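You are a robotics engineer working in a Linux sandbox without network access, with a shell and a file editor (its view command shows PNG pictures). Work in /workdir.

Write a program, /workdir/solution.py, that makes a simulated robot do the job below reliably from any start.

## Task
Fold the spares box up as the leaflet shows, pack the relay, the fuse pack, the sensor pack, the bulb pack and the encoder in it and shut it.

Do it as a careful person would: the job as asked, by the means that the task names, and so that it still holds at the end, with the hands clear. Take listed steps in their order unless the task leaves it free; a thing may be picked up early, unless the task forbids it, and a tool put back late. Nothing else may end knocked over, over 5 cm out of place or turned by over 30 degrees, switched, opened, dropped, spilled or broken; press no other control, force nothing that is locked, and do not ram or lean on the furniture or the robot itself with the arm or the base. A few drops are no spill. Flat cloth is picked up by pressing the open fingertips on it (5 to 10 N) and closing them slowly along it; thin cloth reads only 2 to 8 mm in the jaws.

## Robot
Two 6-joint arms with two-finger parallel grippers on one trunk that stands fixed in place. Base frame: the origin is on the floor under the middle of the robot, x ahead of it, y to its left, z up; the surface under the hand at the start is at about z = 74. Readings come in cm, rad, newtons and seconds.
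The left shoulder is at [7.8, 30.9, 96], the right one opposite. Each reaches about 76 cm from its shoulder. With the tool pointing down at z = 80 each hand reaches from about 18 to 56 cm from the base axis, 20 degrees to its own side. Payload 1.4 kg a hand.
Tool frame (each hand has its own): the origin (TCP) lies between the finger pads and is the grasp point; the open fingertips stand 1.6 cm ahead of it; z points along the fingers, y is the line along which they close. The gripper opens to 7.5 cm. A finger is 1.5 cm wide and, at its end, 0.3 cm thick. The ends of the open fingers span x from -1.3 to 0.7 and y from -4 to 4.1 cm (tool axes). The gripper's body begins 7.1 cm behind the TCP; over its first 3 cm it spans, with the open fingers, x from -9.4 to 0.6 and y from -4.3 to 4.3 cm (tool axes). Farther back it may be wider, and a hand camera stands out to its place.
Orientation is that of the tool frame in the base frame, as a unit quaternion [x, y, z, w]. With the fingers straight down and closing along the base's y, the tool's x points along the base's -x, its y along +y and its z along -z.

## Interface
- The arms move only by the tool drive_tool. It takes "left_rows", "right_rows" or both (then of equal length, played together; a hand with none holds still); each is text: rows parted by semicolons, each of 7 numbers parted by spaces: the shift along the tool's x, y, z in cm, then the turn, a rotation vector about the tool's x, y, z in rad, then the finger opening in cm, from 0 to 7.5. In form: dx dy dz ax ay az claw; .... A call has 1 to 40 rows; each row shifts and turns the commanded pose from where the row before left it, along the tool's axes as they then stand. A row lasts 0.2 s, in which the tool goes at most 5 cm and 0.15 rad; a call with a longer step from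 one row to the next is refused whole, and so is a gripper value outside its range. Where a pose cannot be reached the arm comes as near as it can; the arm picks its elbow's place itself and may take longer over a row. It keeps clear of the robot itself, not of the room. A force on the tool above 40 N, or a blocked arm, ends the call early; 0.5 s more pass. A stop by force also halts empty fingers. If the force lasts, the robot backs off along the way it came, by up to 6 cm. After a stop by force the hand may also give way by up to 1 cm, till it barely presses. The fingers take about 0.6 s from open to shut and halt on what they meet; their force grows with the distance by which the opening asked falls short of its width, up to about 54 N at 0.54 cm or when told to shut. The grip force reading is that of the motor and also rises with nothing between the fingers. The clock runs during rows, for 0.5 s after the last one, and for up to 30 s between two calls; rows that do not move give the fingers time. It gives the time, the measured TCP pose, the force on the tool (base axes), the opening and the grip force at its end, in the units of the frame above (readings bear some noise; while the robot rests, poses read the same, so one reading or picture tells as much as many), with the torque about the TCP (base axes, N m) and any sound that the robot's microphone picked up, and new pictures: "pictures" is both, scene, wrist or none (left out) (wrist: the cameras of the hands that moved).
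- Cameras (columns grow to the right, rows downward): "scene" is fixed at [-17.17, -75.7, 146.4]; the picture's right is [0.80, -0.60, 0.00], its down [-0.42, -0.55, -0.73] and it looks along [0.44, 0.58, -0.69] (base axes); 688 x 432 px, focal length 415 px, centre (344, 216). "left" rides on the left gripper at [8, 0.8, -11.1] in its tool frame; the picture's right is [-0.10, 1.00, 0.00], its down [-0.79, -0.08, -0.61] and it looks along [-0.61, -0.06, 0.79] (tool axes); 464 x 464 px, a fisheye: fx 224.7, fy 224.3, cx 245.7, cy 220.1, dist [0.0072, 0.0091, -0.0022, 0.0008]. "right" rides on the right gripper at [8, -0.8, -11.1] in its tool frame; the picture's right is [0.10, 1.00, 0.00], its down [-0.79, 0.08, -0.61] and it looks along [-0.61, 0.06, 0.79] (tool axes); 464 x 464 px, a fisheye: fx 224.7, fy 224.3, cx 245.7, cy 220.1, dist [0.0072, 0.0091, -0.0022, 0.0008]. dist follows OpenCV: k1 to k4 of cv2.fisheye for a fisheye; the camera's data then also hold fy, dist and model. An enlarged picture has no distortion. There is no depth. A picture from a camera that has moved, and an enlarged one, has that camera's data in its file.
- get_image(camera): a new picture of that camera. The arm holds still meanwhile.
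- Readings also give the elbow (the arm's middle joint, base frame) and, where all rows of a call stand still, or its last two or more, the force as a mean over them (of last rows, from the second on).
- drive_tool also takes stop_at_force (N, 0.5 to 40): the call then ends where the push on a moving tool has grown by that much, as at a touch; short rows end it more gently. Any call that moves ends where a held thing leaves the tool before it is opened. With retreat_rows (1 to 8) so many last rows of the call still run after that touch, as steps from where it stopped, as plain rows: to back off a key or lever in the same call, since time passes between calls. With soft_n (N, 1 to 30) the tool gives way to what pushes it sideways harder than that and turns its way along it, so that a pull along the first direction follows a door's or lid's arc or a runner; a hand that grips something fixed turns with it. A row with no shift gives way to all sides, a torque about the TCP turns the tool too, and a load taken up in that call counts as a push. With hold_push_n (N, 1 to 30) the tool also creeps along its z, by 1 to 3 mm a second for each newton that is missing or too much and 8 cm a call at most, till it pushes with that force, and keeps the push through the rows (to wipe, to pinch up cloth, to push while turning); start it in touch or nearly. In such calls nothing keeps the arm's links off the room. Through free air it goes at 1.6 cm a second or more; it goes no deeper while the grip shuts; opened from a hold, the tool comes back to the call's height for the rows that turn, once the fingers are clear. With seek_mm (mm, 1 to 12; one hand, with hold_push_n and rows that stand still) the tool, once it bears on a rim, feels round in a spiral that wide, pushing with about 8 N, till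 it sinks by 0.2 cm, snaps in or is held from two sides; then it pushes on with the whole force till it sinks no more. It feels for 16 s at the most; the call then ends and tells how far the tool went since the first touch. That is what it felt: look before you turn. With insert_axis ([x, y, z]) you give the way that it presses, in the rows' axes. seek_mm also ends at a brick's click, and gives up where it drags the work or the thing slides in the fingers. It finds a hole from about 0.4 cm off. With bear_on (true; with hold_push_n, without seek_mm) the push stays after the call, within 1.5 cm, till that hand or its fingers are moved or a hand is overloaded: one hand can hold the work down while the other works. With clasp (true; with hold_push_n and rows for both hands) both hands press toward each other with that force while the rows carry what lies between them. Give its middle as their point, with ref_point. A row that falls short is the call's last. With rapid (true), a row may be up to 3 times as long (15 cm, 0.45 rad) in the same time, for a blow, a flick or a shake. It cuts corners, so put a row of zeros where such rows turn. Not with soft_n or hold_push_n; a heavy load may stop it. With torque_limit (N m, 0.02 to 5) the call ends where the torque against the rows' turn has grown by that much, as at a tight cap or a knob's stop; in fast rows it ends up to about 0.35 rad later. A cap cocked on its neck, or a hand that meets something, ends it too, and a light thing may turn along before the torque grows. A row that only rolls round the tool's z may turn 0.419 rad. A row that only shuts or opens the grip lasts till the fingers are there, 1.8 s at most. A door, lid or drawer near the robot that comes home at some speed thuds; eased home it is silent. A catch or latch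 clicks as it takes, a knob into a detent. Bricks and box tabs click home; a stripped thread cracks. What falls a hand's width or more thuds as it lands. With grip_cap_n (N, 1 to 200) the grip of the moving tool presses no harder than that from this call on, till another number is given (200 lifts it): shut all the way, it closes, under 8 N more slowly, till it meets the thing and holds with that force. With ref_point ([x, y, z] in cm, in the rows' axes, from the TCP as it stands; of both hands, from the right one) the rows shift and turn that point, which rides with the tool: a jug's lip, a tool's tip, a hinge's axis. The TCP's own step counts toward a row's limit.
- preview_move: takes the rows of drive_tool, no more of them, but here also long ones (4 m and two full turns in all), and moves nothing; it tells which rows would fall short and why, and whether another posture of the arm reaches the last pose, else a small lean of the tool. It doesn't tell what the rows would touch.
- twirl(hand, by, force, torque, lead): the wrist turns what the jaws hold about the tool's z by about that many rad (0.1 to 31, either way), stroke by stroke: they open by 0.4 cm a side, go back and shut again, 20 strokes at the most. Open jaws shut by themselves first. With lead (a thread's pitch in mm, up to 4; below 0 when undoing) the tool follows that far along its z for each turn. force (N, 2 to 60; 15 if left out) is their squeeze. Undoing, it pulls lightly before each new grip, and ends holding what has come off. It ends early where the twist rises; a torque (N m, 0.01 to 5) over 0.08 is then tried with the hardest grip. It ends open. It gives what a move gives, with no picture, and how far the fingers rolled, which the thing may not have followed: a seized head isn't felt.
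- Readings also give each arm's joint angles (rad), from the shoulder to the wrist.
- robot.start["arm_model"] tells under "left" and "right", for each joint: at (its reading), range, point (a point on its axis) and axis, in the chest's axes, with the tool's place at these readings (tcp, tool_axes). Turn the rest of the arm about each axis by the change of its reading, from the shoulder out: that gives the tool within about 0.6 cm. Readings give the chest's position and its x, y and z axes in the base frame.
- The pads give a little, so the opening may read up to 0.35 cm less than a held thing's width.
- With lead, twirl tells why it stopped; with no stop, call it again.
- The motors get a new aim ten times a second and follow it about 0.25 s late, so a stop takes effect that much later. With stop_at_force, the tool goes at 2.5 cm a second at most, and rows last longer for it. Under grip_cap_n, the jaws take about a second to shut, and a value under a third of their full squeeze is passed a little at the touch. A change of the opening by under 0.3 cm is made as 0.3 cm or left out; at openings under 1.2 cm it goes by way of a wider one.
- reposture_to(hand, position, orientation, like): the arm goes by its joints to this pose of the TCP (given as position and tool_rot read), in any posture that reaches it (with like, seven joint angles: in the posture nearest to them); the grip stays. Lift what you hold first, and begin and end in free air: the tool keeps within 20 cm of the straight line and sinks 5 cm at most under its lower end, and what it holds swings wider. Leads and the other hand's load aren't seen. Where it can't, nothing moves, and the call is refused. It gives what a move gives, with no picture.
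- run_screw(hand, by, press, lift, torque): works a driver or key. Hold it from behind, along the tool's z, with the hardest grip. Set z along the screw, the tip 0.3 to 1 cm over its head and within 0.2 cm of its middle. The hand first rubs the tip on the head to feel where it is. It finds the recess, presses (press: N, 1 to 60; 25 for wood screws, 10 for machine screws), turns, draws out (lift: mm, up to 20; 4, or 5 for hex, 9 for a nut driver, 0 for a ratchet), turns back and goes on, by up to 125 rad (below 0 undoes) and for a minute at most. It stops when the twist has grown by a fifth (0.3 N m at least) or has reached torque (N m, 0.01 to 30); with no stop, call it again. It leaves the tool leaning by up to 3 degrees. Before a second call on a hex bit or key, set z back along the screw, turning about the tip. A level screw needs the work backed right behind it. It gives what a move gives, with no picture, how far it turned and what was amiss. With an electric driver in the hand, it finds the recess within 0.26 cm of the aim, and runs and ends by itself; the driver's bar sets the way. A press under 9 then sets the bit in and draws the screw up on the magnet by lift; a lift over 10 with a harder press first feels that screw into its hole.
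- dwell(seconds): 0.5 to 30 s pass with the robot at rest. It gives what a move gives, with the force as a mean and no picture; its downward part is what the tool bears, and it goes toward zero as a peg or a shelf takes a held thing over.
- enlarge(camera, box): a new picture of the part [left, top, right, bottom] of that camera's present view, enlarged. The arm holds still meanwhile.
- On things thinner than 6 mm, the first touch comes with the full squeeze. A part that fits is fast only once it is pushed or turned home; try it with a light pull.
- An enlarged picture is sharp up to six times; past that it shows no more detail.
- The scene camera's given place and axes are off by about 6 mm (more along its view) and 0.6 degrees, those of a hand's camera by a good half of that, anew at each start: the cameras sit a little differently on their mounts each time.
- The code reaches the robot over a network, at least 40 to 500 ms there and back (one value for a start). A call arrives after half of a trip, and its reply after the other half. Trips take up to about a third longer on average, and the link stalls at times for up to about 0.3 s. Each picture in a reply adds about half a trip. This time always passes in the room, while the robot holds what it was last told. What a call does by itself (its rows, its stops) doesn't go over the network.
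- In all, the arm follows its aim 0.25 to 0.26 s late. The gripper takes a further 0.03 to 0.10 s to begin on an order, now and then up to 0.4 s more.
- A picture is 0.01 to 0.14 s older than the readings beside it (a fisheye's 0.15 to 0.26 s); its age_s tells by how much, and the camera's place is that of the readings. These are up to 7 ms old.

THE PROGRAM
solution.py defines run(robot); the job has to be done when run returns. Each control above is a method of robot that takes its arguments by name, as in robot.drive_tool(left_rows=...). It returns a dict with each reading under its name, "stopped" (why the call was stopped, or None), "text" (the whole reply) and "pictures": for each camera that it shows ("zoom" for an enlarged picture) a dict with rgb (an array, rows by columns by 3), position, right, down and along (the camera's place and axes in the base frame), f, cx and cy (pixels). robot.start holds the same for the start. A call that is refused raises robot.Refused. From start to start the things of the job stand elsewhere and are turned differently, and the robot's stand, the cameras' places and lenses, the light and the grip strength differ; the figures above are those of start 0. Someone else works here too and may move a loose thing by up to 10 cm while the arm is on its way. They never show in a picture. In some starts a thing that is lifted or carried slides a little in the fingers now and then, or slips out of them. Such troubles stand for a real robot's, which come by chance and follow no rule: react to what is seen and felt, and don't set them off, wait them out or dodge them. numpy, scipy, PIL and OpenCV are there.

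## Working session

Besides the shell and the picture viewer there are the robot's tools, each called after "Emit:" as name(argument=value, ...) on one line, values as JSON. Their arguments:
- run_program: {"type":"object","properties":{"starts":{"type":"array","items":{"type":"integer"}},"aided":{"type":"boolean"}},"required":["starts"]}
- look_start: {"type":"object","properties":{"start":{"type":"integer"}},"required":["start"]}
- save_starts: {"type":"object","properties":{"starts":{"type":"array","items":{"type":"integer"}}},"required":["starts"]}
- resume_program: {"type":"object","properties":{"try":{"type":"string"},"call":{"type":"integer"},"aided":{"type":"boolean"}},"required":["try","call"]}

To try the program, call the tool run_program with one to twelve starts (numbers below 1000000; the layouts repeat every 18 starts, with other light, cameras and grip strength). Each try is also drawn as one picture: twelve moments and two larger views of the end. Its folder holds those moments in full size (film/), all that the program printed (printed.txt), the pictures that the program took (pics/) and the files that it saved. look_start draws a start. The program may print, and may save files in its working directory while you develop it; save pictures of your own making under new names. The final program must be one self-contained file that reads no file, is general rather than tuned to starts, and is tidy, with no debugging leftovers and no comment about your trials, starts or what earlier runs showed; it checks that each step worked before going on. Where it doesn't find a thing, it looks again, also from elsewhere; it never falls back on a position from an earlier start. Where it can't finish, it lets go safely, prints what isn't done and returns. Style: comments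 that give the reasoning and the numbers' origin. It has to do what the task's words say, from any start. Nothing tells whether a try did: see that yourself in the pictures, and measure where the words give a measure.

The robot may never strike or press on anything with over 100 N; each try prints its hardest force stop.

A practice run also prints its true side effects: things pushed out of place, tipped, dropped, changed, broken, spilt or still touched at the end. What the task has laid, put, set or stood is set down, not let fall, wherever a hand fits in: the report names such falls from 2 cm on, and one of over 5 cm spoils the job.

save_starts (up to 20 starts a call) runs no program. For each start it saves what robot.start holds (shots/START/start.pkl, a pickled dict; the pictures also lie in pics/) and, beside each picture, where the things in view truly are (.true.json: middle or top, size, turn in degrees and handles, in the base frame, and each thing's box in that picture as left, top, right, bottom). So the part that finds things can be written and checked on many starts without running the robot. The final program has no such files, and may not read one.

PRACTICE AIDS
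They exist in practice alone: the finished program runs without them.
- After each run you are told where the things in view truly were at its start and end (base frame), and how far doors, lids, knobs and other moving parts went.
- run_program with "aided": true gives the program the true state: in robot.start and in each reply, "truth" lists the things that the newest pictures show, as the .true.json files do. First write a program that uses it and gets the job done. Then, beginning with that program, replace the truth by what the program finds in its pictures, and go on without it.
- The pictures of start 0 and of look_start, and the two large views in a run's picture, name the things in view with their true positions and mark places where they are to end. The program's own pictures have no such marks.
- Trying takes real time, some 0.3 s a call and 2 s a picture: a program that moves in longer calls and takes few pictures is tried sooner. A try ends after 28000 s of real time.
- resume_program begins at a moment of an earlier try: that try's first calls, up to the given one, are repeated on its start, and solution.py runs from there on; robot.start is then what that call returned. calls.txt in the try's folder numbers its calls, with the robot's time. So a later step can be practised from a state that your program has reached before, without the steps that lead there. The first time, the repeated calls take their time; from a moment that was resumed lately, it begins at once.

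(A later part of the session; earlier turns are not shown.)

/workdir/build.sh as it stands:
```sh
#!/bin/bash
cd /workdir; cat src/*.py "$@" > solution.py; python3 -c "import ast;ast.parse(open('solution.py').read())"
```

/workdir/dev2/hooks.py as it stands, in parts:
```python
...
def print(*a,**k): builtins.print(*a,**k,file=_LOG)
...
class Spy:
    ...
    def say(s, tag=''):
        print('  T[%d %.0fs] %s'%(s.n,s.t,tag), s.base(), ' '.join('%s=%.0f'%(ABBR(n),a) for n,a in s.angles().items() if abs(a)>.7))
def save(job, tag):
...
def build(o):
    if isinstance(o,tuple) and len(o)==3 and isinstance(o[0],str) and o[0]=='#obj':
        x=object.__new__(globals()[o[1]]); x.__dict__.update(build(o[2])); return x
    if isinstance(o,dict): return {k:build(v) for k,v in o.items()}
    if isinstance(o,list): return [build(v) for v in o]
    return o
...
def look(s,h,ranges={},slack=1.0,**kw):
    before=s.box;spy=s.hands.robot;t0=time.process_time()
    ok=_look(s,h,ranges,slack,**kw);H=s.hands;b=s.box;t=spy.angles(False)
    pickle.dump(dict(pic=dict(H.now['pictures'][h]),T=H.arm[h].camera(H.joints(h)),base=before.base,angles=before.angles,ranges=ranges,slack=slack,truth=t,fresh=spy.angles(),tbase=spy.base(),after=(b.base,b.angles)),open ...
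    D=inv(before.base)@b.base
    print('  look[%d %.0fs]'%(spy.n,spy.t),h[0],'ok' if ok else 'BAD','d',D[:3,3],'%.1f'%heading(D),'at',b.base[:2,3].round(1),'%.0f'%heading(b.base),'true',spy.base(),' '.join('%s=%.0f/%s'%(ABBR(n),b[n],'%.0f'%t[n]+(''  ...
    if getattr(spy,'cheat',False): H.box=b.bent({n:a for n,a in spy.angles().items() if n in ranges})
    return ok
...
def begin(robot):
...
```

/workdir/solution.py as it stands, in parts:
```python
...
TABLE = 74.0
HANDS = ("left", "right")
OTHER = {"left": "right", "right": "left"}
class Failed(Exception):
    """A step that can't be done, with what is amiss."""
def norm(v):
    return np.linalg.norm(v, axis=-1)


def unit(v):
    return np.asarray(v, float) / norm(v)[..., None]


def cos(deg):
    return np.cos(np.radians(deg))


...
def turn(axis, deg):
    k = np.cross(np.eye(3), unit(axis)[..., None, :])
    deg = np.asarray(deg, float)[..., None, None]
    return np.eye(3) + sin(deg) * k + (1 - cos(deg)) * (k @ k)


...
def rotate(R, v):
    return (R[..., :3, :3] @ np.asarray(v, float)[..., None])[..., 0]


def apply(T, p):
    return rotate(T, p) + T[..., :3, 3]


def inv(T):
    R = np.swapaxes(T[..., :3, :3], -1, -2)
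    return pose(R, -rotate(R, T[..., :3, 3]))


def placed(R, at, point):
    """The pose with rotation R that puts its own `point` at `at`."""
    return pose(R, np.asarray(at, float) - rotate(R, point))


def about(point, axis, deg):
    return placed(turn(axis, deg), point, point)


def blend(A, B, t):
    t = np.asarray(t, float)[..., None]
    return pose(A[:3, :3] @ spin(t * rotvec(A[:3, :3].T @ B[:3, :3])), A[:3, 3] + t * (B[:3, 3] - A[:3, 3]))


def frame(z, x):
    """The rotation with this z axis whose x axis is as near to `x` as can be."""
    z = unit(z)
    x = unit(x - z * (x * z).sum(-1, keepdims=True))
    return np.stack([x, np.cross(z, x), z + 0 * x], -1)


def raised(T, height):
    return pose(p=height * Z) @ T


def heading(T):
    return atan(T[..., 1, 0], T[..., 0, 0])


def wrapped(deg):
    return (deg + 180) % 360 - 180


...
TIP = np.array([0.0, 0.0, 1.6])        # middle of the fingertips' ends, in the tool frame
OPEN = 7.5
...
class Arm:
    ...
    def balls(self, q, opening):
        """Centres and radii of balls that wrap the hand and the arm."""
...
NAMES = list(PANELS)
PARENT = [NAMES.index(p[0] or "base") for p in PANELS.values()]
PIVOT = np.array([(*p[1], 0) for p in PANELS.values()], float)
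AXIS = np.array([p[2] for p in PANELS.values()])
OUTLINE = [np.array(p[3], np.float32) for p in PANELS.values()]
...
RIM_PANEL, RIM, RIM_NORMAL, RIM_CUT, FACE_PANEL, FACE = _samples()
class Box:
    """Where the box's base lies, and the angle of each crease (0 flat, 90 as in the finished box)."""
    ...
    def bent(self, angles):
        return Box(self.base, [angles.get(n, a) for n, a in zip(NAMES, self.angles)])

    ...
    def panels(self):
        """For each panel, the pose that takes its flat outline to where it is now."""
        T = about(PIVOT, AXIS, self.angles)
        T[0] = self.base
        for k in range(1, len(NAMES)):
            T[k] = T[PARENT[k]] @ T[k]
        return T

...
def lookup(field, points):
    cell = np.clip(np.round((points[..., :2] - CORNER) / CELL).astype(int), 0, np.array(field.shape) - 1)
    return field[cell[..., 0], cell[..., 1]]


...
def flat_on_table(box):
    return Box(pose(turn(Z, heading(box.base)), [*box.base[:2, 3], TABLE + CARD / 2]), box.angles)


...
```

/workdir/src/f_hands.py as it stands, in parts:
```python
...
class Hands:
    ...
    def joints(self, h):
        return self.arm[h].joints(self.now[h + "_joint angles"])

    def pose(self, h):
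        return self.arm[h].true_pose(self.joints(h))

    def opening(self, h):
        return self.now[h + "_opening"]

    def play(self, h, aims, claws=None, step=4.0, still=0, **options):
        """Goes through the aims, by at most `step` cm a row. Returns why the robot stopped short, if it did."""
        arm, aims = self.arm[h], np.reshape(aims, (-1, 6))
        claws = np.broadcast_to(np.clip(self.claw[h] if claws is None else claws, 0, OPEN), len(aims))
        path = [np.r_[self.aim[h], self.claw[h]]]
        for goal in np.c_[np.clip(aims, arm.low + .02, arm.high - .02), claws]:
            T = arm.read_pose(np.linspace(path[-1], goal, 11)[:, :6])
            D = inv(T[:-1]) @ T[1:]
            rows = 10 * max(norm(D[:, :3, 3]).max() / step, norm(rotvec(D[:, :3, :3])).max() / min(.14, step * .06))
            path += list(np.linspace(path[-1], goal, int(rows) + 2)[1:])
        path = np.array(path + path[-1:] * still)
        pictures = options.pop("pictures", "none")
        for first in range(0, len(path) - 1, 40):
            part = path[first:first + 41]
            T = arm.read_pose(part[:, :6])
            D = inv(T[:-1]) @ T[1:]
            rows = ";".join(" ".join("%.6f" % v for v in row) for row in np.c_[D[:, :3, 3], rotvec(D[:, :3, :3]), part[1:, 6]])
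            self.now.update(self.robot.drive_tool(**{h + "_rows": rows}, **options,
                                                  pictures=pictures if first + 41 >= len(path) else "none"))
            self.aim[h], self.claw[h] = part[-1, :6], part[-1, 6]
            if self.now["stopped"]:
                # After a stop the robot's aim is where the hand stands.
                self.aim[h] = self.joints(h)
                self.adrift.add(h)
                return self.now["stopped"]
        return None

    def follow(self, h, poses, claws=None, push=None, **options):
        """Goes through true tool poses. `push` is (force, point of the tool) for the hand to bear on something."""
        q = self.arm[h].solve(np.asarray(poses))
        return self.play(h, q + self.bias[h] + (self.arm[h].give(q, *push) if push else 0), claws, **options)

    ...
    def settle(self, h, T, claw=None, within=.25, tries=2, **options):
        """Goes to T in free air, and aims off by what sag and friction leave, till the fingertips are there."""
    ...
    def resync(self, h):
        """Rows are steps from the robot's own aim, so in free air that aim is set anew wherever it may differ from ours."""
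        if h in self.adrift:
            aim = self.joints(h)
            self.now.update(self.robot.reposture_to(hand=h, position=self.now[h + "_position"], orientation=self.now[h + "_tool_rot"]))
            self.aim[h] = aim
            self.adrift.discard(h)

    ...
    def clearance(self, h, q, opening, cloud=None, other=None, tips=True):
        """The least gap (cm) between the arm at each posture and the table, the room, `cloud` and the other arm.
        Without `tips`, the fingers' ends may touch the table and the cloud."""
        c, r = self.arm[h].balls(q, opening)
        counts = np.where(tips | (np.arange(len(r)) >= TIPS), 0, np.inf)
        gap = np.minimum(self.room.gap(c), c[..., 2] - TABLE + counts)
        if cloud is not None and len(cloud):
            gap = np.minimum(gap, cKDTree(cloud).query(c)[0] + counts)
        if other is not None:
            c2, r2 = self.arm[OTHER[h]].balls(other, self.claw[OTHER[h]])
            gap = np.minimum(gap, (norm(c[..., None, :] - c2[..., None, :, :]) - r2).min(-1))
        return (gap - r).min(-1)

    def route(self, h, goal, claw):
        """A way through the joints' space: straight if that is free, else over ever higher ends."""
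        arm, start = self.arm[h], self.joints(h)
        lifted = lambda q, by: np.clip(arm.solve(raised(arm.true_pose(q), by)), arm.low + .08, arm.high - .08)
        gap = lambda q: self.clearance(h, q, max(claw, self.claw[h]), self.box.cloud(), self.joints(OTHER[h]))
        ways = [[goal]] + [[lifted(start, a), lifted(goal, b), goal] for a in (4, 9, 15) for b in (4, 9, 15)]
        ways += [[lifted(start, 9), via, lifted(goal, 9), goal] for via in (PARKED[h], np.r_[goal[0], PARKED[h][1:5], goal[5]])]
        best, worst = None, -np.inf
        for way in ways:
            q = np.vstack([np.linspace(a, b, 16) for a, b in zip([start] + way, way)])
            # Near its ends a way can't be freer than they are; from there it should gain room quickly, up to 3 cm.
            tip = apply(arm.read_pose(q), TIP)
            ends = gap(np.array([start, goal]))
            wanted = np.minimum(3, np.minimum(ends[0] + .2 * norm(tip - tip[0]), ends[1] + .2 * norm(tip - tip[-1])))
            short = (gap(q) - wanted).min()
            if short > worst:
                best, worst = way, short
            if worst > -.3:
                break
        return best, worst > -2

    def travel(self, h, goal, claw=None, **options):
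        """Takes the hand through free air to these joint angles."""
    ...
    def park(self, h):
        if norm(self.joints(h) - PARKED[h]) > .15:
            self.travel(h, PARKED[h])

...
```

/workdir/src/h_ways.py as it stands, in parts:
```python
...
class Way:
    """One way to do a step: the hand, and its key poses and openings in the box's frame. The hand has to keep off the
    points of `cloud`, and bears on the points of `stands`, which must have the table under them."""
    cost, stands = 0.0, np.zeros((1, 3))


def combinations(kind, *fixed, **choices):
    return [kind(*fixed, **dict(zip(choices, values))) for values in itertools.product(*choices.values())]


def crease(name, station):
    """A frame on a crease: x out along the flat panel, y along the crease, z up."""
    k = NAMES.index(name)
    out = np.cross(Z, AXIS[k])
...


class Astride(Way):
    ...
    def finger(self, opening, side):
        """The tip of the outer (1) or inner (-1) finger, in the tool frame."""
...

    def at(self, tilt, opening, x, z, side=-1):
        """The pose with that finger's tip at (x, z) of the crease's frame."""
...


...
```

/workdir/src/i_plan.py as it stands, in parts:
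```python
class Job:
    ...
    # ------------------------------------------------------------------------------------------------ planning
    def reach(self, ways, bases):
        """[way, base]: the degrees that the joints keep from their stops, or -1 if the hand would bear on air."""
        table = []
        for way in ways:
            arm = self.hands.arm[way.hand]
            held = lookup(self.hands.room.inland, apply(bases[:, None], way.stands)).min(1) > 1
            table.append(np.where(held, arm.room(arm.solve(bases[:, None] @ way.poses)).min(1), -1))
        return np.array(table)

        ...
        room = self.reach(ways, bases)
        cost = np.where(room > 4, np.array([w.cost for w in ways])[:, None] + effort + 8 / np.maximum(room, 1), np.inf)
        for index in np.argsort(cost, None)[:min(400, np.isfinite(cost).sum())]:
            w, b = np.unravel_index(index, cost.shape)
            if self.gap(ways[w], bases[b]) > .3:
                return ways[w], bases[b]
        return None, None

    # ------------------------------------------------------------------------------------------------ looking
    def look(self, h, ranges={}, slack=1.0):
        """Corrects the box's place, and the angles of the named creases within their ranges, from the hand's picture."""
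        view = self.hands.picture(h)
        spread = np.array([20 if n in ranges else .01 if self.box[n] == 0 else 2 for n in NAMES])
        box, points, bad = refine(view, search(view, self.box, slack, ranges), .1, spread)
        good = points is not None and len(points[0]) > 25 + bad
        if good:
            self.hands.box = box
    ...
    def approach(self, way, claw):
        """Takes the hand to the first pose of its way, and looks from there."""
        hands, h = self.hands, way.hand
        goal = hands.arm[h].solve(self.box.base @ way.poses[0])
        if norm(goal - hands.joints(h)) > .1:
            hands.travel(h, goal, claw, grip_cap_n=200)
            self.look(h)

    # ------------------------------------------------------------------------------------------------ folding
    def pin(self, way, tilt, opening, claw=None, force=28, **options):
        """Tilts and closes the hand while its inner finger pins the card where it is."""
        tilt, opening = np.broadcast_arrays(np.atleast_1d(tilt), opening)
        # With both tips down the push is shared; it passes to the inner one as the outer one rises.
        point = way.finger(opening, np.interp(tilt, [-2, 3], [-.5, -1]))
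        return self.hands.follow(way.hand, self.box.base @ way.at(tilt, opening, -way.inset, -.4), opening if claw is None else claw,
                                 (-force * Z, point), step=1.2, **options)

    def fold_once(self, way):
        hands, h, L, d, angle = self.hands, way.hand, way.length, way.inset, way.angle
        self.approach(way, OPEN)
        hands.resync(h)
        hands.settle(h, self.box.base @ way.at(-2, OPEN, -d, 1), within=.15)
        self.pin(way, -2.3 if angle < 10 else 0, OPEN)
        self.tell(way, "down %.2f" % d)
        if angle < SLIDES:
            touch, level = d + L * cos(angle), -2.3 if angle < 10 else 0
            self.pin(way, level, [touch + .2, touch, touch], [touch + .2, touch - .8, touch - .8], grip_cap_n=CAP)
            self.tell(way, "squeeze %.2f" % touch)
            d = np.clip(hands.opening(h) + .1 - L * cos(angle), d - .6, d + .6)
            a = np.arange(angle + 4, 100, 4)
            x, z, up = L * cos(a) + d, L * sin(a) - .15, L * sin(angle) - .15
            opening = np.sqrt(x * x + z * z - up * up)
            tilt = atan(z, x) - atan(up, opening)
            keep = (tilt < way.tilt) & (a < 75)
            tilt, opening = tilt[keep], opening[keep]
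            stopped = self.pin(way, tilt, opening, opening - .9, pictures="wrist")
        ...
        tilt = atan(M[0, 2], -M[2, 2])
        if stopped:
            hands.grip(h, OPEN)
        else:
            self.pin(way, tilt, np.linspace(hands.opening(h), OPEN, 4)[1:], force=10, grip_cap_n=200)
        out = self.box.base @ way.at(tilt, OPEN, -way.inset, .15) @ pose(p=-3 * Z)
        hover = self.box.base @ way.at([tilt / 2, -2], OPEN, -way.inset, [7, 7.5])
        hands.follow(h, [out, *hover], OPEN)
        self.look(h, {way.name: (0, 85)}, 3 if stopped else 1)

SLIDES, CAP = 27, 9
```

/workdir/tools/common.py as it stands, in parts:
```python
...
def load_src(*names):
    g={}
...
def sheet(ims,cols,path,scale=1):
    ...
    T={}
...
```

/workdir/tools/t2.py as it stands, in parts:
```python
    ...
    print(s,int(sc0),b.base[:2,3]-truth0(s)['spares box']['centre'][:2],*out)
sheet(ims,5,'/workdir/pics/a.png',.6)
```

```bash
cd /workdir && python3 - <<'E'
p='src/f_hands.py';s=open(p).read()
s=s.replace('''            c2, r2 = self.arm[OTHER[h]].balls(other, self.claw[OTHER[h]])
            gap = np.minimum(gap, (norm(c[..., None, :] - c2[..., None, :, :]) - r2).min(-1))''','''            c2, r2 = self.arm[OTHER[h]].balls(*other)
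            gap = np.minimum(gap, (norm(c[..., None, None, :] - c2.reshape(-1, len(r2), 3)) - r2).min((-1, -2)))''')
s=s.replace("self.box.cloud(), self.joints(OTHER[h]))","self.box.cloud(), self.state(OTHER[h]))")
s=s.replace('''    def play(self''','''    def state(self, h):
        return self.joints(h), self.claw[h]

    def play(self''')
s=s.replace("`cloud` and the other arm.","`cloud` and the other arm\n        (`other`: its postures and openings).").replace("openings).\n        Without","openings). Without")
open(p,'w').write(s)

p='src/h_ways.py';s=open(p).read()
s=s.replace('''    points of `cloud`, and bears on the points of `stands`, which must have the table under them."""
    cost, stands = 0.0, np.zeros((1, 3))''','''    box but for the panels in `ignores`, and bears on the points in `stands`, which need the table under them."""
    cost, stands, ignores = 0.0, np.zeros((1, 3)), []''')
s+='''
class Hold(Astride):
    """A grip on both faces of a standing side wall, by which the box is drawn over the table."""

    def __init__(self, name, hand, station, sign, lean):
        super().__init__(name, hand, station, sign, lean)
        self.openings = np.array([5, 5, 0])
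        self.poses = self.at(0, 0, np.array([.8, .8, 0]), [7, 2.2, 2.2])
        self.ignores = [name]


def slanted(hands, hand, point, lean, side, roll):
    """A rotation, in the box's frame, for a hand over this point of the box: leaning out from the arm's foot and to
    one side, and rolled from the middle of its wrist's range."""
    base = hands.box.base
    out = unit((apply(base, point) - hands.arm[hand].foot) * [1, 1, 0])
    return base[:3, :3].T @ turn(out, side) @ turn(np.cross(out, Z), lean) @ frame(-Z, -out) @ turn(Z, roll)


SLANTS = dict(lean=[-15, 0, 15, 30, 42], side=[-20, 0, 20], roll=[-90, -45, 0, 45, 90])


class Press(Way):
    """Shut fingers that pin the flat card to the table while the other hand works."""

    def __init__(self, hands, near, hand, spot, lean, side, roll):
        self.hand, self.stands, self.openings = hand, np.array([[*spot, .15]]), np.zeros(2)
        self.poses = placed(slanted(hands, hand, self.stands[0], lean, side, roll), self.stands + [[0, 0, 7], [0, 0, .3]], TIP)
        # The nearer to the work, the less the box tends to turn about the fingers.
        self.cost = norm(self.stands[0] - near) / 8 + np.hypot(lean, side) / 40


class EarPush(Way):
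    """Shut fingers that swing an ear in, 3.5 cm from its crease. It springs back by nearly half, so it is taken to
    its limit of 135 degrees; the soft arm and the wall give way by some 30 degrees more."""
    ANGLES = np.arange(-30, 166, 15)

    def __init__(self, hands, name, hand, lean, side, roll):
        self.hand, self.ignores = hand, [name]
        k = NAMES.index(name)
        sx, sy = np.sign(OUTLINE[k].mean(0))
        wall = Box(np.eye(4), hands.box.angles).panels()[PARENT[k]]
        swing = wall @ about(PIVOT[k], AXIS[k], self.ANGLES)
        self.arc, self.across = apply(swing, [13.1 * sx, 11.3 * sy, -.5]), rotate(swing, Z)
        R = slanted(hands, hand, self.arc[8], lean, side, roll)
        # The fingers reach 1 cm below the arc, which runs 1.2 cm under the ear's top edge.
        self.path = placed(R, self.arc, TIP - Z / -R[2, 2])
        self.poses = np.concatenate([raised(self.path[:1], 4), self.path[[0, 4, 8, 11]], raised(self.path[8:9], 4)])
        self.openings = np.zeros(len(self.poses))
        self.cost = np.hypot(lean, side) / 20

'''
open(p,'w').write(s)

p='src/i_plan.py';s=open(p).read()
a=s.index('    def reach(');b=s.index('    # ------------------------------------------------------------------------------------------------ looking')
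s=s[:a]+'''    def costs(self, ways, bases):
        """[way, place of the box]: low for a plain way with the joints far from their stops and near where they are;
        infinite if it is out of reach or would bear on air."""
        table = np.full((len(ways), len(bases)), np.inf)
        for row, way in zip(table, ways):
            arm = self.hands.arm[way.hand]
            fit = np.flatnonzero(lookup(self.hands.room.inland, apply(bases[:, None], way.stands)).min(1) > 1)
            fit = fit[arm.room(arm.solve(bases[fit] @ way.poses[1])) > 4]
            q = arm.solve(bases[fit, None] @ way.poses)
            room = arm.room(q).min(1)
            row[fit] = np.where(room > 4, way.cost + 8 / np.maximum(room, 4) + .2 * norm(q[:, 0] - self.hands.joints(way.hand)), np.inf)
        return table

    def gap(self, way, base, partner=None):
        solve = lambda w: self.hands.arm[w.hand].solve(base @ w.poses)
        cloud = Box(base, self.box.angles).cloud(way.ignores)
        return self.hands.clearance(way.hand, solve(way), way.openings, cloud[cloud[:, 2] > TABLE + .6],
                                    partner and (solve(partner), partner.openings), tips=False).min()

    def choose(self, ways, holders, bases, effort=0):
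        """The best way, with a way for the other hand to hold the box if `holders` are given, and the box's place."""
        cost, second = self.costs(ways, bases) + effort, self.costs(holders, bases)
        other = np.array([[w.hand != h for w in holders] for h in HANDS], bool).reshape(2, -1)
        for row, way in zip(cost, ways if holders else []):
            row += second[other[HANDS.index(way.hand)]].min(0, initial=np.inf)
        budget = 1500
        while budget > 0 and np.isfinite(cost).any():
            w, b = np.unravel_index(cost.argmin(), cost.shape)
            cost[w, b], budget = np.inf, budget - 1
            cost[w] += .05                 # so that one hopeless way, or place, doesn't use up all the tries
            cost[:, b] += .02
            if self.gap(ways[w], bases[b]) < .3:
                continue
            if not holders:
                return ways[w], None, bases[b]
            mates = np.where(other[HANDS.index(ways[w].hand)], second[:, b], np.inf)
            for k in np.argsort(mates)[:min(np.isfinite(mates).sum(), 150):3]:
                budget -= 1
                if self.gap(holders[k], bases[b], ways[w]) > .5:
                    return ways[w], holders[k], bases[b]
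        return None

    def places(self):
        """Where the box can be drawn to by a standing wall: the places, the effort and the grip for each."""
        room, box = self.hands.room, self.box
        walls = [n for n in ("right side", "left side") if box[n] > 50]
        grips = combinations(Hold, name=walls, hand=HANDS, station=[-4, 0, 4], sign=[1, -1], lean=[-25, 0, 25])
        grips = [g for g, c in zip(grips, self.costs(grips, box.base[None])) if np.isfinite(c) and self.gap(g, box.base) > .3]
        if not grips:
            return None
        steps = np.array(list(itertools.product(range(-16, 17, 2), range(-16, 17, 2), range(-48, 49, 8))), float)
        moved = lambda d: pose(turn(Z, heading(box.base) + d[:, 2]), box.base[:3, 3] + d * [1, 1, 0])
        rim = apply(inv(box.base) @ box.panels()[RIM_PANEL[::3]], RIM[::3])
        # The box keeps 1 cm from everything on its way, and its weight stays well on the table.
        least = min(1, room.gap(apply(box.base, rim)).min())
        for point in (np.zeros(3), box.cloud().mean(0) @ box.base[:3, :3] + inv(box.base)[:3, 3]):
            steps = steps[lookup(room.inland, apply(moved(steps), point)) > 4]
        for part in (1, .75, .5, .25):
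            steps = steps[room.gap(apply(moved(part * steps)[:, None], rim)).min(1) >= least - (part < 1) * .5]
        cost = np.maximum(self.costs(grips, moved(steps)), self.costs(grips, moved(steps / 2))) + self.costs(grips, box.base[None])
        effort = norm(steps * [1, 1, .3]) / 10 + .2 * cost.min(0)
        return moved(steps), effort, [grips[k] for k in cost.argmin(0)]

    def plan(self, ways, holders=lambda: [], worst=3.0):
        """A way for the step, after drawing the box to a better place if it can't be done well where it is."""
        for _ in range(3):
            found = self.choose(ways(), holders(), self.box.base[None])
            cost = self.costs(found[:1], self.box.base[None])[0, 0] if found else np.inf
            places = self.places() if cost > worst else None
            better = places and self.choose(ways(), holders(), *places[:2])
            if not better or self.costs(better[:1], better[2][None])[0, 0] > cost - 1:
                break
            self.draw(places[2][norm(places[0] - better[2]).sum(1).argmin()], better[2])
        else:
            found = self.choose(ways(), holders(), self.box.base[None])
        return found and found[:2]

'''+s[b:]
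s=s.replace('''        if norm(goal - hands.joints(h)) > .1:
            hands.travel(h, goal, claw, grip_cap_n=200)
            self.look(h)
''','''        far = norm(goal - hands.joints(h)) > .35
        hands.travel(h, goal, claw, grip_cap_n=200)
        if far:
            self.look(h)

    def bear(self, h, T, point, force):
        """Sets the hand down on the card before it pushes: the aim for a push lies well to one side of the spot."""
        self.hands.follow(h, [T] * 3, push=(-np.array([2, 2, force])[:, None] * Z, point), step=2)

    def draw(self, way, goal):
        """Draws the box to `goal` by one of its walls, held 0.4 cm high so that the hand can't press it on the table."""
        hands, h = self.hands, way.hand
        print("draw", way.name, h, way.station, way.sign, way.lean, goal[:2, 3], heading(goal))
        self.approach(way, 5)
        base = self.box.base
        hands.settle(h, base @ way.poses[1])
        hands.follow(h, base @ blend(way.poses[1], way.poses[2], [.3, .6, 1, 1]), [3.5, 2, 0, 0], still=2)
        if .1 < hands.opening(h) < .6:
            hands.follow(h, raised(blend(base, goal, np.linspace(0, 1, 7)) @ way.poses[2], .4), step=1.5)
            hands.settle(h, goal @ way.poses[2])
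            base = hands.pose(h) @ inv(way.poses[2])
        self.tell(way, "drawn")
        hands.box = flat_on_table(Box(base, self.box.angles))
        hands.follow(h, self.box.base @ way.poses[[2, 1, 0]], [1.5, 5, 5], step=2.5)
        self.look(h, slack=3)

    def hold_down(self, way, holder, claw):
        """Brings both hands to their places, and pins the box with 22 N."""
        hands = self.hands
        for w, c in ((way, claw), (holder, 0), (way, claw)):
            goal = hands.arm[w.hand].solve(self.box.base @ w.poses[0])
            if norm(goal - hands.joints(w.hand)) > .06 or hands.claw[w.hand] != c:
                hands.travel(w.hand, goal, c, grip_cap_n=200)
        hands.settle(holder.hand, self.box.base @ raised(holder.poses[1], 1), within=.5)
        self.bear(holder.hand, self.box.base @ raised(holder.poses[1], -.6), TIP, 22)
        self.look(way.hand)

    def let_go(self, holder):
        self.hands.follow(holder.hand, self.box.base @ holder.poses[::-1], step=3)

    def swing_ear(self, name):
        hands = self.hands
        spots = [(x, y) for x in (-5, 0, 5) for y in (-16, -10.5, -4, 3, 10.5)]
        near = np.r_[OUTLINE[NAMES.index(name)].mean(0) * [.7, .7], 0]
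        found = self.plan(lambda: combinations(EarPush, hands, name, hand=HANDS, **SLANTS),
                          lambda: combinations(Press, hands, near, hand=HANDS, spot=spots, **SLANTS))
        if not found:
            raise Failed("no way to reach the " + name)
        way, holder = found
        h = way.hand
        print(name, h, "%.1f" % way.cost, "holder", holder.stands, "%.1f" % holder.cost)
        self.hold_down(way, holder, 0)
        base = self.box.base
        hands.settle(h, base @ way.path[0], within=.4)
        hands.follow(h, base @ way.path, step=1.2, still=1, pictures="wrist")
        hands.robot.say(str(apply(inv(base @ way.path[-1]) @ hands.pose(h), TIP) - TIP))
        hands.follow(h, base @ np.concatenate([way.path[[11, 9, 7]], raised(way.path[7:8], 5)]), step=2.5)
        self.look(h, {name: (0, 90), NAMES[PARENT[NAMES.index(name)]]: (55, 90)})
        self.let_go(holder)
''')
s=s.replace('''        self.pin(way, -2.3 if angle < 10 else 0, OPEN)
''','''        level = -2 if angle < 10 else 0
        self.bear(h, self.box.base @ way.at(level, OPEN, -d, -.4), way.finger(OPEN, -.6), 28)
''')
s=s.replace('''            touch, level = d + L * cos(angle), -2.3 if angle < 10 else 0
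            self.pin(way, level, [touch + .2, touch, touch], [touch + .2, touch - .8, touch - .8], grip_cap_n=CAP)
''','''            touch = d + L * cos(angle)
            self.pin(way, level, touch + .1, still=1)
            self.pin(way, level, touch, touch - 1, still=3, grip_cap_n=CAP)
''').replace("SLIDES, CAP = 27, 9","SLIDES, CAP = 27, 12").replace("[-.5, -1]","[-.6, -1]")
s=s.replace("        hands.resync(h)\n","")
s=s.replace('''SLIDES, CAP =''','''    def fold(self, name, enough):
        stations = [19, 21, 23, 25] if "wing" in name else [-5, -2.5, 0, 2.5, 5]
        for _ in range(8):
            if self.box[name] + (name == "inner") * self.box["top"] >= enough:
                return True
            found = self.plan(lambda: combinations(Fold, self.box, name, hand=HANDS, station=stations, sign=[1, -1],
                                                   lean=[-30, -15, 0, 15, 30], tilt=[42, 35, 28]))
            if not found:
                return False
            way = found[0]
            print(name, way.hand, way.station, way.sign, way.lean, way.tilt, 'inset %.2f' % way.inset)
            self.fold_once(way)
        raise Failed("the %s doesn't stay up" % name)


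SLIDES, CAP =''')
s=s.replace("self.look(h, {way.name: (0, 85)}, 3 if stopped else 1)",'self.look(h, {"top": (0, 50), "inner": (0, 50)} if way.name == "inner" else {way.name: (0, 85)}, 3 if stopped else 1.5)')
open(p,'w').write(s)
E
cat > dev2/x2.py <<'E'

def run(robot):
    job,tag=begin(robot);job.hands.robot.cheat=True
    try:
        job.hands.park('left')
        for name in ('right side','left side','right side'):
            if not job.fold(name,70): print('NO WAY',name)
        save(job,'sides')
        for name in ('right back ear','left back ear','left front ear','right front ear'):
            for k in range(2):
                if job.box[name]<68: job.swing_ear(name)
        save(job,'ears')
        job.fold('inner',55)
        save(job,'inner')
    except Exception: print(traceback.format_exc()[-900:])
E
./build.sh dev2/hooks.py dev2/x2.py; cat > tools/t3.py <<'E'
from common import *
import os;os.chdir('/tmp')
exec(open('/workdir/solution.py').read());print=builtins.print
for s in (6,17,14,4):
    c=pickle.load(open(f'/workdir/runs/017_start{s}/ck_34_survey.pkl','rb'));H=build(c[6]);job=object.__new__(Job);job.hands=H
    def draw(way,goal): print('  draw',way.name,way.hand,way.station,way.sign,way.lean,goal[:2,3]-H.box.base[:2,3],wrapped(heading(goal)-heading(H.box.base)));H.box=Box(goal,H.box.angles)
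    def once(way): H.box=H.box.bent({way.name:78})
    def hold(way,holder,c): raise StopIteration
    job.draw=draw;job.fold_once=once;job.hold_down=hold
    for name in ('right side','left side','right side'):
        t0=time.time();print(s,name,job.fold(name,70),'%.1f'%(time.time()-t0))
    for name in ('right back ear','left back ear','left front ear','right front ear'):
        t0=time.time()
        try: job.swing_ear(name)
        except StopIteration: H.box=H.box.bent({name:78})
        except Failed as e: print(e)
        print('%.1f'%(time.time()-t0))
    t0=time.time();print(s,'inner',job.fold('inner',70),'%.1f'%(time.time()-t0))
E
cd tools; python3 t3.py
```

```text
right side right 5 1 0 35 inset 2.08
6 right side True 0.4
  draw right side right 4 1 0 [-2.  0.] 0.0
left side right 5 -1 0 42 inset 2.08
6 left side True 3.2
6 right side True 0.0
right back ear right 0.0 holder [[ 5.   -4.    0.15]] 2.1
2.7
left back ear right 0.0 holder [[5.   3.   0.15]] 2.2
2.9
left front ear right 1.5 holder [[ -5.   -16.     0.15]] 1.5
5.3
right front ear left 0.0 holder [[0.   3.   0.15]] 1.7
3.8
inner right 5 1 0 42 inset 1.90
6 inner True 0.3
right side right 5 1 0 42 inset 2.08
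17 right side True 0.4
left side right 5 -1 0 42 inset 2.08
17 left side True 0.3
17 right side True 0.0
right back ear right 0.8 holder [[ 5.   -4.    0.15]] 2.4
3.0
left back ear right 0.0 holder [[ 0.   10.5   0.15]] 2.0
2.9
left front ear right 2.1 holder [[  0.   -10.5    0.15]] 1.9
4.2
right front ear left 0.8 holder [[ 0.   -4.    0.15]] 1.8
4.8
inner right 5 1 0 42 inset 1.90
17 inner True 0.4
14 right side False 0.7
left side right -5 -1 0 42 inset 2.08
14 left side True 0.4
  draw left side right 4 1 0 [ 4. -2.] 7.999999999999972
right side right 5 -1 0 42 inset 2.08
14 right side True 4.3
right back ear right 0.0 holder [[5.   3.   0.15]] 1.9
2.6
left back ear right 0.0 holder [[ 0.   -4.    0.15]] 2.6
2.6
left front ear right 0.0 holder [[  0.   -16.     0.15]] 1.9
2.7
right front ear left 1.2 holder [[5.   3.   0.15]] 1.4
3.8
inner right 0 1 0 42 inset 1.90
14 inner True 0.4
right side right 5 -1 0 28 inset 2.08
4 right side True 0.4
left side right 2.5 1 15 42 inset 2.08
4 left side True 0.4
4 right side True 0.0
right back ear right 0.0 holder [[ 5.   -4.    0.15]] 2.7
2.6
left back ear right 0.8 holder [[ 5.   -4.    0.15]] 3.1
2.5
left front ear right 1.5 holder [[  0.   -16.     0.15]] 2.3
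2.6
right front ear right 0.0 holder [[  5.   -16.     0.15]] 2.0
2.8
inner right 5 1 0 42 inset 1.90
4 inner True 0.4
```

Emit:
resume_program(try="017_start17", call=34, aided=true)

```text
start 17: the program ran to its end; ended at 247 s after 73 calls; force stops 0; side effects: none; picture: runs/020_start17/film.png
truly, at the start (base frame, cm): spares box middle [39.9, -12.5, 74.1], turned 154.0 degrees; relay middle [29.3, 21.8, 75.1], turned 90.0 degrees; spares box inside top [39.8, -12.7, 74.3], turned 154.0 degrees; fuse pack middle [22.9, 12.3, 74.9], turned 36.0 degrees; sensor pack middle [33.9, 12.2, 75.1], turned 84.0 degrees; bulb pack middle [66.1, 18.2, 75.0], turned -96.0 degrees; encoder middle [55.9, 17.6, 75.2], turned 4.0 degrees; spares box right side middle [29.0, -7.2, 74.1], turned to 0.0 degrees (shut 90.0, open 0.0); processor middle [41.1, 28.2, 76.0], turned -90.0 degrees; processor fan middle [30.1, 31.0, 74.7], turned -90.0 degrees; spares box right front ear middle [33.8, 2.4, 74.1], turned to -0.0 degrees (shut 90.0, open 0.0); spares box right back ear middle [24.4, -16.6, 74.1], turned to 0.0 degrees (shut 90.0, open 0.0); coin cell middle [47.1, 28.2, 76.0], turned -90.0 degrees; spares box front wall middle [44.5, -3.0, 74.1], turned to -0.0 degrees (shut 90.0, open 0.0); spares box back wall middle [35.2, -22.0, 74.1], turned to -0.0 degrees (shut 90.0, open 0.0); spares box wall top middle [45.7, -0.6, 74.1], turned to -0.0 degrees (shut 90.0, open 0.0)
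truly, at the end (base frame, cm): spares box middle [38.6, -12.4, 74.2], turned 154.0 degrees; spares box inside top [38.5, -12.5, 74.3], turned 154.0 degrees; bulb pack middle [66.1, 18.2, 75.0], turned -96.0 degrees; encoder middle [55.9, 17.6, 75.2], turned 4.0 degrees; spares box right back ear middle [24.7, -17.2, 76.5], turned to 1.0 degrees (shut 90.0, open 0.0); spares box back wall middle [33.9, -21.9, 74.2], turned to -0.0 degrees (shut 90.0, open 0.0); spares box right side middle [29.3, -7.8, 76.5], turned to 72.6 degrees (shut 90.0, open 0.0); spares box left back ear middle [43.4, -26.4, 76.4], turned to -0.4 degrees (shut 90.0, open 0.0); spares box lid middle [29.5, -30.9, 74.1], turned to 0.0 degrees (shut 90.0, open 0.0); spares box right lid wing middle [19.5, -26.3, 74.2], turned to 0.1 degrees (shut 90.0, open 0.0); spares box left side middle [48.0, -17.0, 76.4], turned to 70.2 degrees (shut 90.0, open 0.0); spares box left lid wing middle [39.3, -36.0, 74.2], turned to 0.1 degrees (shut 90.0, open 0.0); spares box lid flap middle [25.3, -39.5, 74.1], turned to 0.0 degrees (shut 90.0, open 0.0); spares box front wall middle [43.3, -2.9, 74.2], turned to 0.1 degrees (shut 90.0, open 0.0); spares box wall top middle [44.5, -0.4, 74.2], turned to -0.0 degrees (shut 90.0, open 0.0); spares box inner wall middle [45.7, 2.0, 74.2], turned to 0.0 degrees (shut 90.0, open 0.0)
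truly, parts that move: spares box right side turns from 90 (shut) to 0 (open) degrees: 0 at the start, 0 to 138.8 on the way, 72.6 at the end; spares box right front ear turns from 90 (shut) to 0 (open) degrees: -0 at the start, -8.1 to -0 on the way, -1.1 at the end; spares box right back ear turns from 90 (shut) to 0 (open) degrees: 0 at the start, -8 to 1.4 on the way, 1 at the end; spares box front wall turns from 90 (shut) to 0 (open) degrees: -0 at the start, -0 to 0.3 on the way, 0.1 at the end; spares box back wall turns from 90 (shut) to 0 (open) degrees: -0 at the start, -0 to 0.3 on the way, -0 at the end; spares box wall top turns from 90 (shut) to 0 (open) degrees: -0 at the start, -0 to -0 on the way, -0 at the end; spares box inner wall turns from 90 (shut) to 0 (open) degrees: 0 at the start, 0 to 0 on the way, 0 at the end; spares box left front ear turns from 90 (shut) to 0 (open) degrees: -0 at the start, -0.4 to -0 on the way, -0.4 at the end
```

```bash
cd /workdir && cut -c1-210 runs/020_start17/log.txt | sed 's/ true (.*, 0)//; s/out \[[^]]*\] //; s/  */ /g'
```

```text
restored /workdir/runs/017_start17/ck_34_survey.pkl 0.000
right side right 5 1 0 42 inset 2.08
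 look[37 104s] r ok d [ 0.07 0.09 -0.05] 0.0 at [ 38.8 -12.5] 153 cpu0.2
 down 2.08: in [-1.81 0.11 -0.37] tilt -1.3 op 7.47 g0 F [-1 0 30]
 squeeze 6.90: in [-1.62 0.4 -0.41] tilt -1.6 op 6.81 g7 F [-2 2 30]
 lift 56 tilt 40 op 6.14: in [-1.66 0.1 -0.25] tilt 40.4 op 5.48 g7 F [-3 1 27] T[43 120s] (39.7, -12.4, 74.1, 154.0, 0) Rside=58
 look[46 125s] r ok d [-0.1 -0.11 0.06] 0.1 at [ 39. -12.4] 153 Rside=28/28 cpu0.9
right side right 5 1 0 42 inset 2.62
 down 2.62: in [-2.18 0.31 -0.6 ] tilt -0.1 op 7.44 g0 F [-4 2 31]
 swept tilt 36 op 1.6 r 1.7: in [-2.69 0.07 -0.38] tilt 34.9 op 1.81 g0 F [ 5 2 31] T[51 136s] (39.9, -12.6, 74.1, 154.0, 0) Rside=128
 look[54 142s] r ok d [-0.08 0.07 0.01] 0.2 at [ 39. -12.5] 154 Rside=66/65 cpu1.1
right side right 5 1 0 42 inset 4.89
 down 4.89: in [-4.56 0.08 -0.33] tilt 0.4 op 7.44 g0 F [-2 1 29]
 swept tilt 33 op 2.9 r 3.0: in [-5.02 0.06 -0.3 ] tilt 34.6 op 3.03 g2 F [ 4 2 26] T[60 154s] (39.9, -12.7, 74.1, 154.0, 0) Rside=139 Rbe=-8 Rfe=-8
 look[63 159s] r ok d [-0.12 -0.03 -0.02] 0.0 at [ 39.1 -12.6] 154 Rside=73/72 Rfe=-0/-1 Rbe=-1/-1 cpu1.0
left side right 5 -1 0 42 inset 2.08
 look[65 164s] r ok d [0. 0.13 0.01] 0.1 at [ 39.1 -12.7] 154 Rside=72/72 Rfe=-0/-1? Rbe=-1/-1? cpu0.2
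 down 2.08: in [-2.3 0.05 -0.44] tilt -2.1 op 7.44 g0 F [ 1 0 29]
 squeeze 6.90: in [-2.16 -0.02 -0.51] tilt -2.2 op 6.88 g8 F [ 4 0 29]
 lift 56 tilt 40 op 6.19: in [-2.72 -0.35 -0.85] tilt 37.7 op 5.88 g7 F [ 1 1 30] T[72 174s] (40.2, -12.9, 74.1, 154.0, 0) Lside=60 Rside=72 Rbe=-1
 look[75 180s] r ok d [ 0.94 0.13 -0. ] -0.3 at [ 38.2 -12.4] 153 Rside=72/72? Rfe=-0/-1? Rbe=-1/-1? Lside=28/26 cpu1.0
left side right 5 -1 0 42 inset 2.58
 down 2.58: in [-3.09 -0.06 -0.44] tilt -1.4 op 7.47 g0 F [ 0 -1 28]
 squeeze 6.90: in [-3.04 -0.02 -0.46] tilt -1.6 op 6.85 g14 F [ 4 0 28]
 lift 74 tilt 29 op 5.63: in [-3.3 -0.4 -0.8] tilt 26.0 op 4.81 g0 F [-1 3 31] T[83 193s] (39.0, -12.4, 74.1, 154.0, 0) Lside=84 Rside=72 Rbe=-1
 look[86 198s] r ok d [ 0.16 0.18 -0.03] -0.1 at [ 38. -12.5] 153 Rside=73/72 Rfe=-1/-1? Rbe=-1/-1 Lside=42/41 cpu1.0
left side right 5 -1 0 42 inset 3.26
 down 3.26: in [-3.3 0.15 -0.44] tilt -0.7 op 7.47 g0 F [ 4 0 28]
 swept tilt 36 op 2.0 r 2.1: in [-3.76 -0.11 -0.76] tilt 34.8 op 2.04 g0 F [-3 -1 28] T[92 210s] (38.8, -12.4, 74.1, 154.0, 0) Lside=134 Rside=72 Rbe=-1
 look[95 216s] r ok d [ 0.19 -0.01 0.01] -0.0 at [ 37.8 -12.4] 153 Rside=73/72 Rfe=-1/-1? Rbe=-1/-1 Lside=71/70 cpu1.0
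CK 95 sides 216s
right back ear left 1.2 holder [[ 0. 10.5 0.15]] 1.6
 look[100 230s] l ok d [-0.05 0. 0.02] 0.2 at [ 37.8 -12.4] 153 Rside=72/72 Rfe=-1/-1? Rbe=-1/-1 Lside=70/70 cpu0.2
 T[103 236s] [ 0.31 -1.17 1.43] (38.6, -12.4, 74.1, 154.0, 0) Rside=93 Rbe=1 Lside=70 Rfe=-1
 look[105 239s] l ok d [-0.12 -0.02 -0.01] -0.1 at [ 37.9 -12.4] 153 back=1/0 Rside=72/73 Rfe=-1/-1? Lside=70/70 cpu1.4
right back ear right 0.8 holder [[ 5. -4. 0.15]] 2.1
Traceback (most recent call last):
 File "solution.py", line 1235, in run
 if job.box[name]<68: job.swing_ear(name)
 ~~~~~~~~~~~~~^^^^^^
 File "solution.py", line 1056, in swing_ear
 self.hold_down(way, holder, 0)
 ~~~~~~~~~~~~~~^^^^^^^^^^^^^^^^
 File "solution.py", line 1037, in hold_down
 hands.travel(w.hand, goal, c, grip_cap_n=200)
 ~~~~~~~~~~~~^^^^^^^^^^^^^^^^^^^^^^^^^^^^^^^^^
 File "solution.py", line 703, in travel
 raise Failed("the %s hand did not get to its place %s" % (h, np.degrees(self.joints(h) - self.aim[h])))
<run_path>.Failed: the right hand did not get to its place [-21.16 10.67 -17.27 -2.91 18.38 -88.32]
```

```bash
cd /workdir && ls runs/020_start17/film runs/020_start17/pics | tr '\n' ' '; cat > tools/sh.py <<'E'
from common import *
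import os
d='/workdir/runs/'+sys.argv[1];ims=[]
for a in sys.argv[3:]:
    f=(glob.glob(f'{d}/pics/{int(a):03d}_*.png') if a.isdigit() else glob.glob(f'{d}/{a}*'))
    for g in sorted(f):
        im=cv2.imread(g)[...,::-1].copy();cv2.putText(im,os.path.basename(g)[:14],(3,15),0,.5,(255,255,0),1);ims.append(im)
sheet(ims,int(sys.argv[2]),'/workdir/pics/a.png')
E
cd tools; python3 sh.py 020_start17 3 100 103 105
```

```text
runs/020_start17/film: 00_93s.png 01_99s.png 02_115s.png 03_122s.png 04_136s.png 05_144s.png 06_163s.png 07_174s.png 08_196s.png 09_210s.png 10_236s.png 11_247s.png  runs/020_start17/pics: 050_left.json 050_left.png 054_right.json 054_right.png 062_right.json 062_right.png 066_right.json 066_right.png 072_right.json 072_right.png 076_right.json 076_right.png 083_right.json 083_right.png 087_right.json 087_right.png 090_right.json 090_right.png 097_right.json 097_right.png 101_right.json 101_right.png 110_right.json 110_right.png 114_right.json 114_right.png 120_right.json 120_right.png 124_right.json 124_right.png 130_left.json 130_left.png 133_left.json 133_left.png 136_left.json 136_left.png Traceback (most recent call last):
  File "/workdir/tools/sh.py", line 8, in <module>
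    sheet(ims,int(sys.argv[2]),'/workdir/pics/a.png')
    ~~~~~^^^^^^^^^^^^^^^^^^^^^^^^^^^^^^^^^^^^^^^^^^^^
  File "/workdir/tools/common.py", line 13, in sheet
    h=max(i.shape[0] for i in ims);w=max(i.shape[1] for i in ims)
ValueError: max() iterable argument is empty
```

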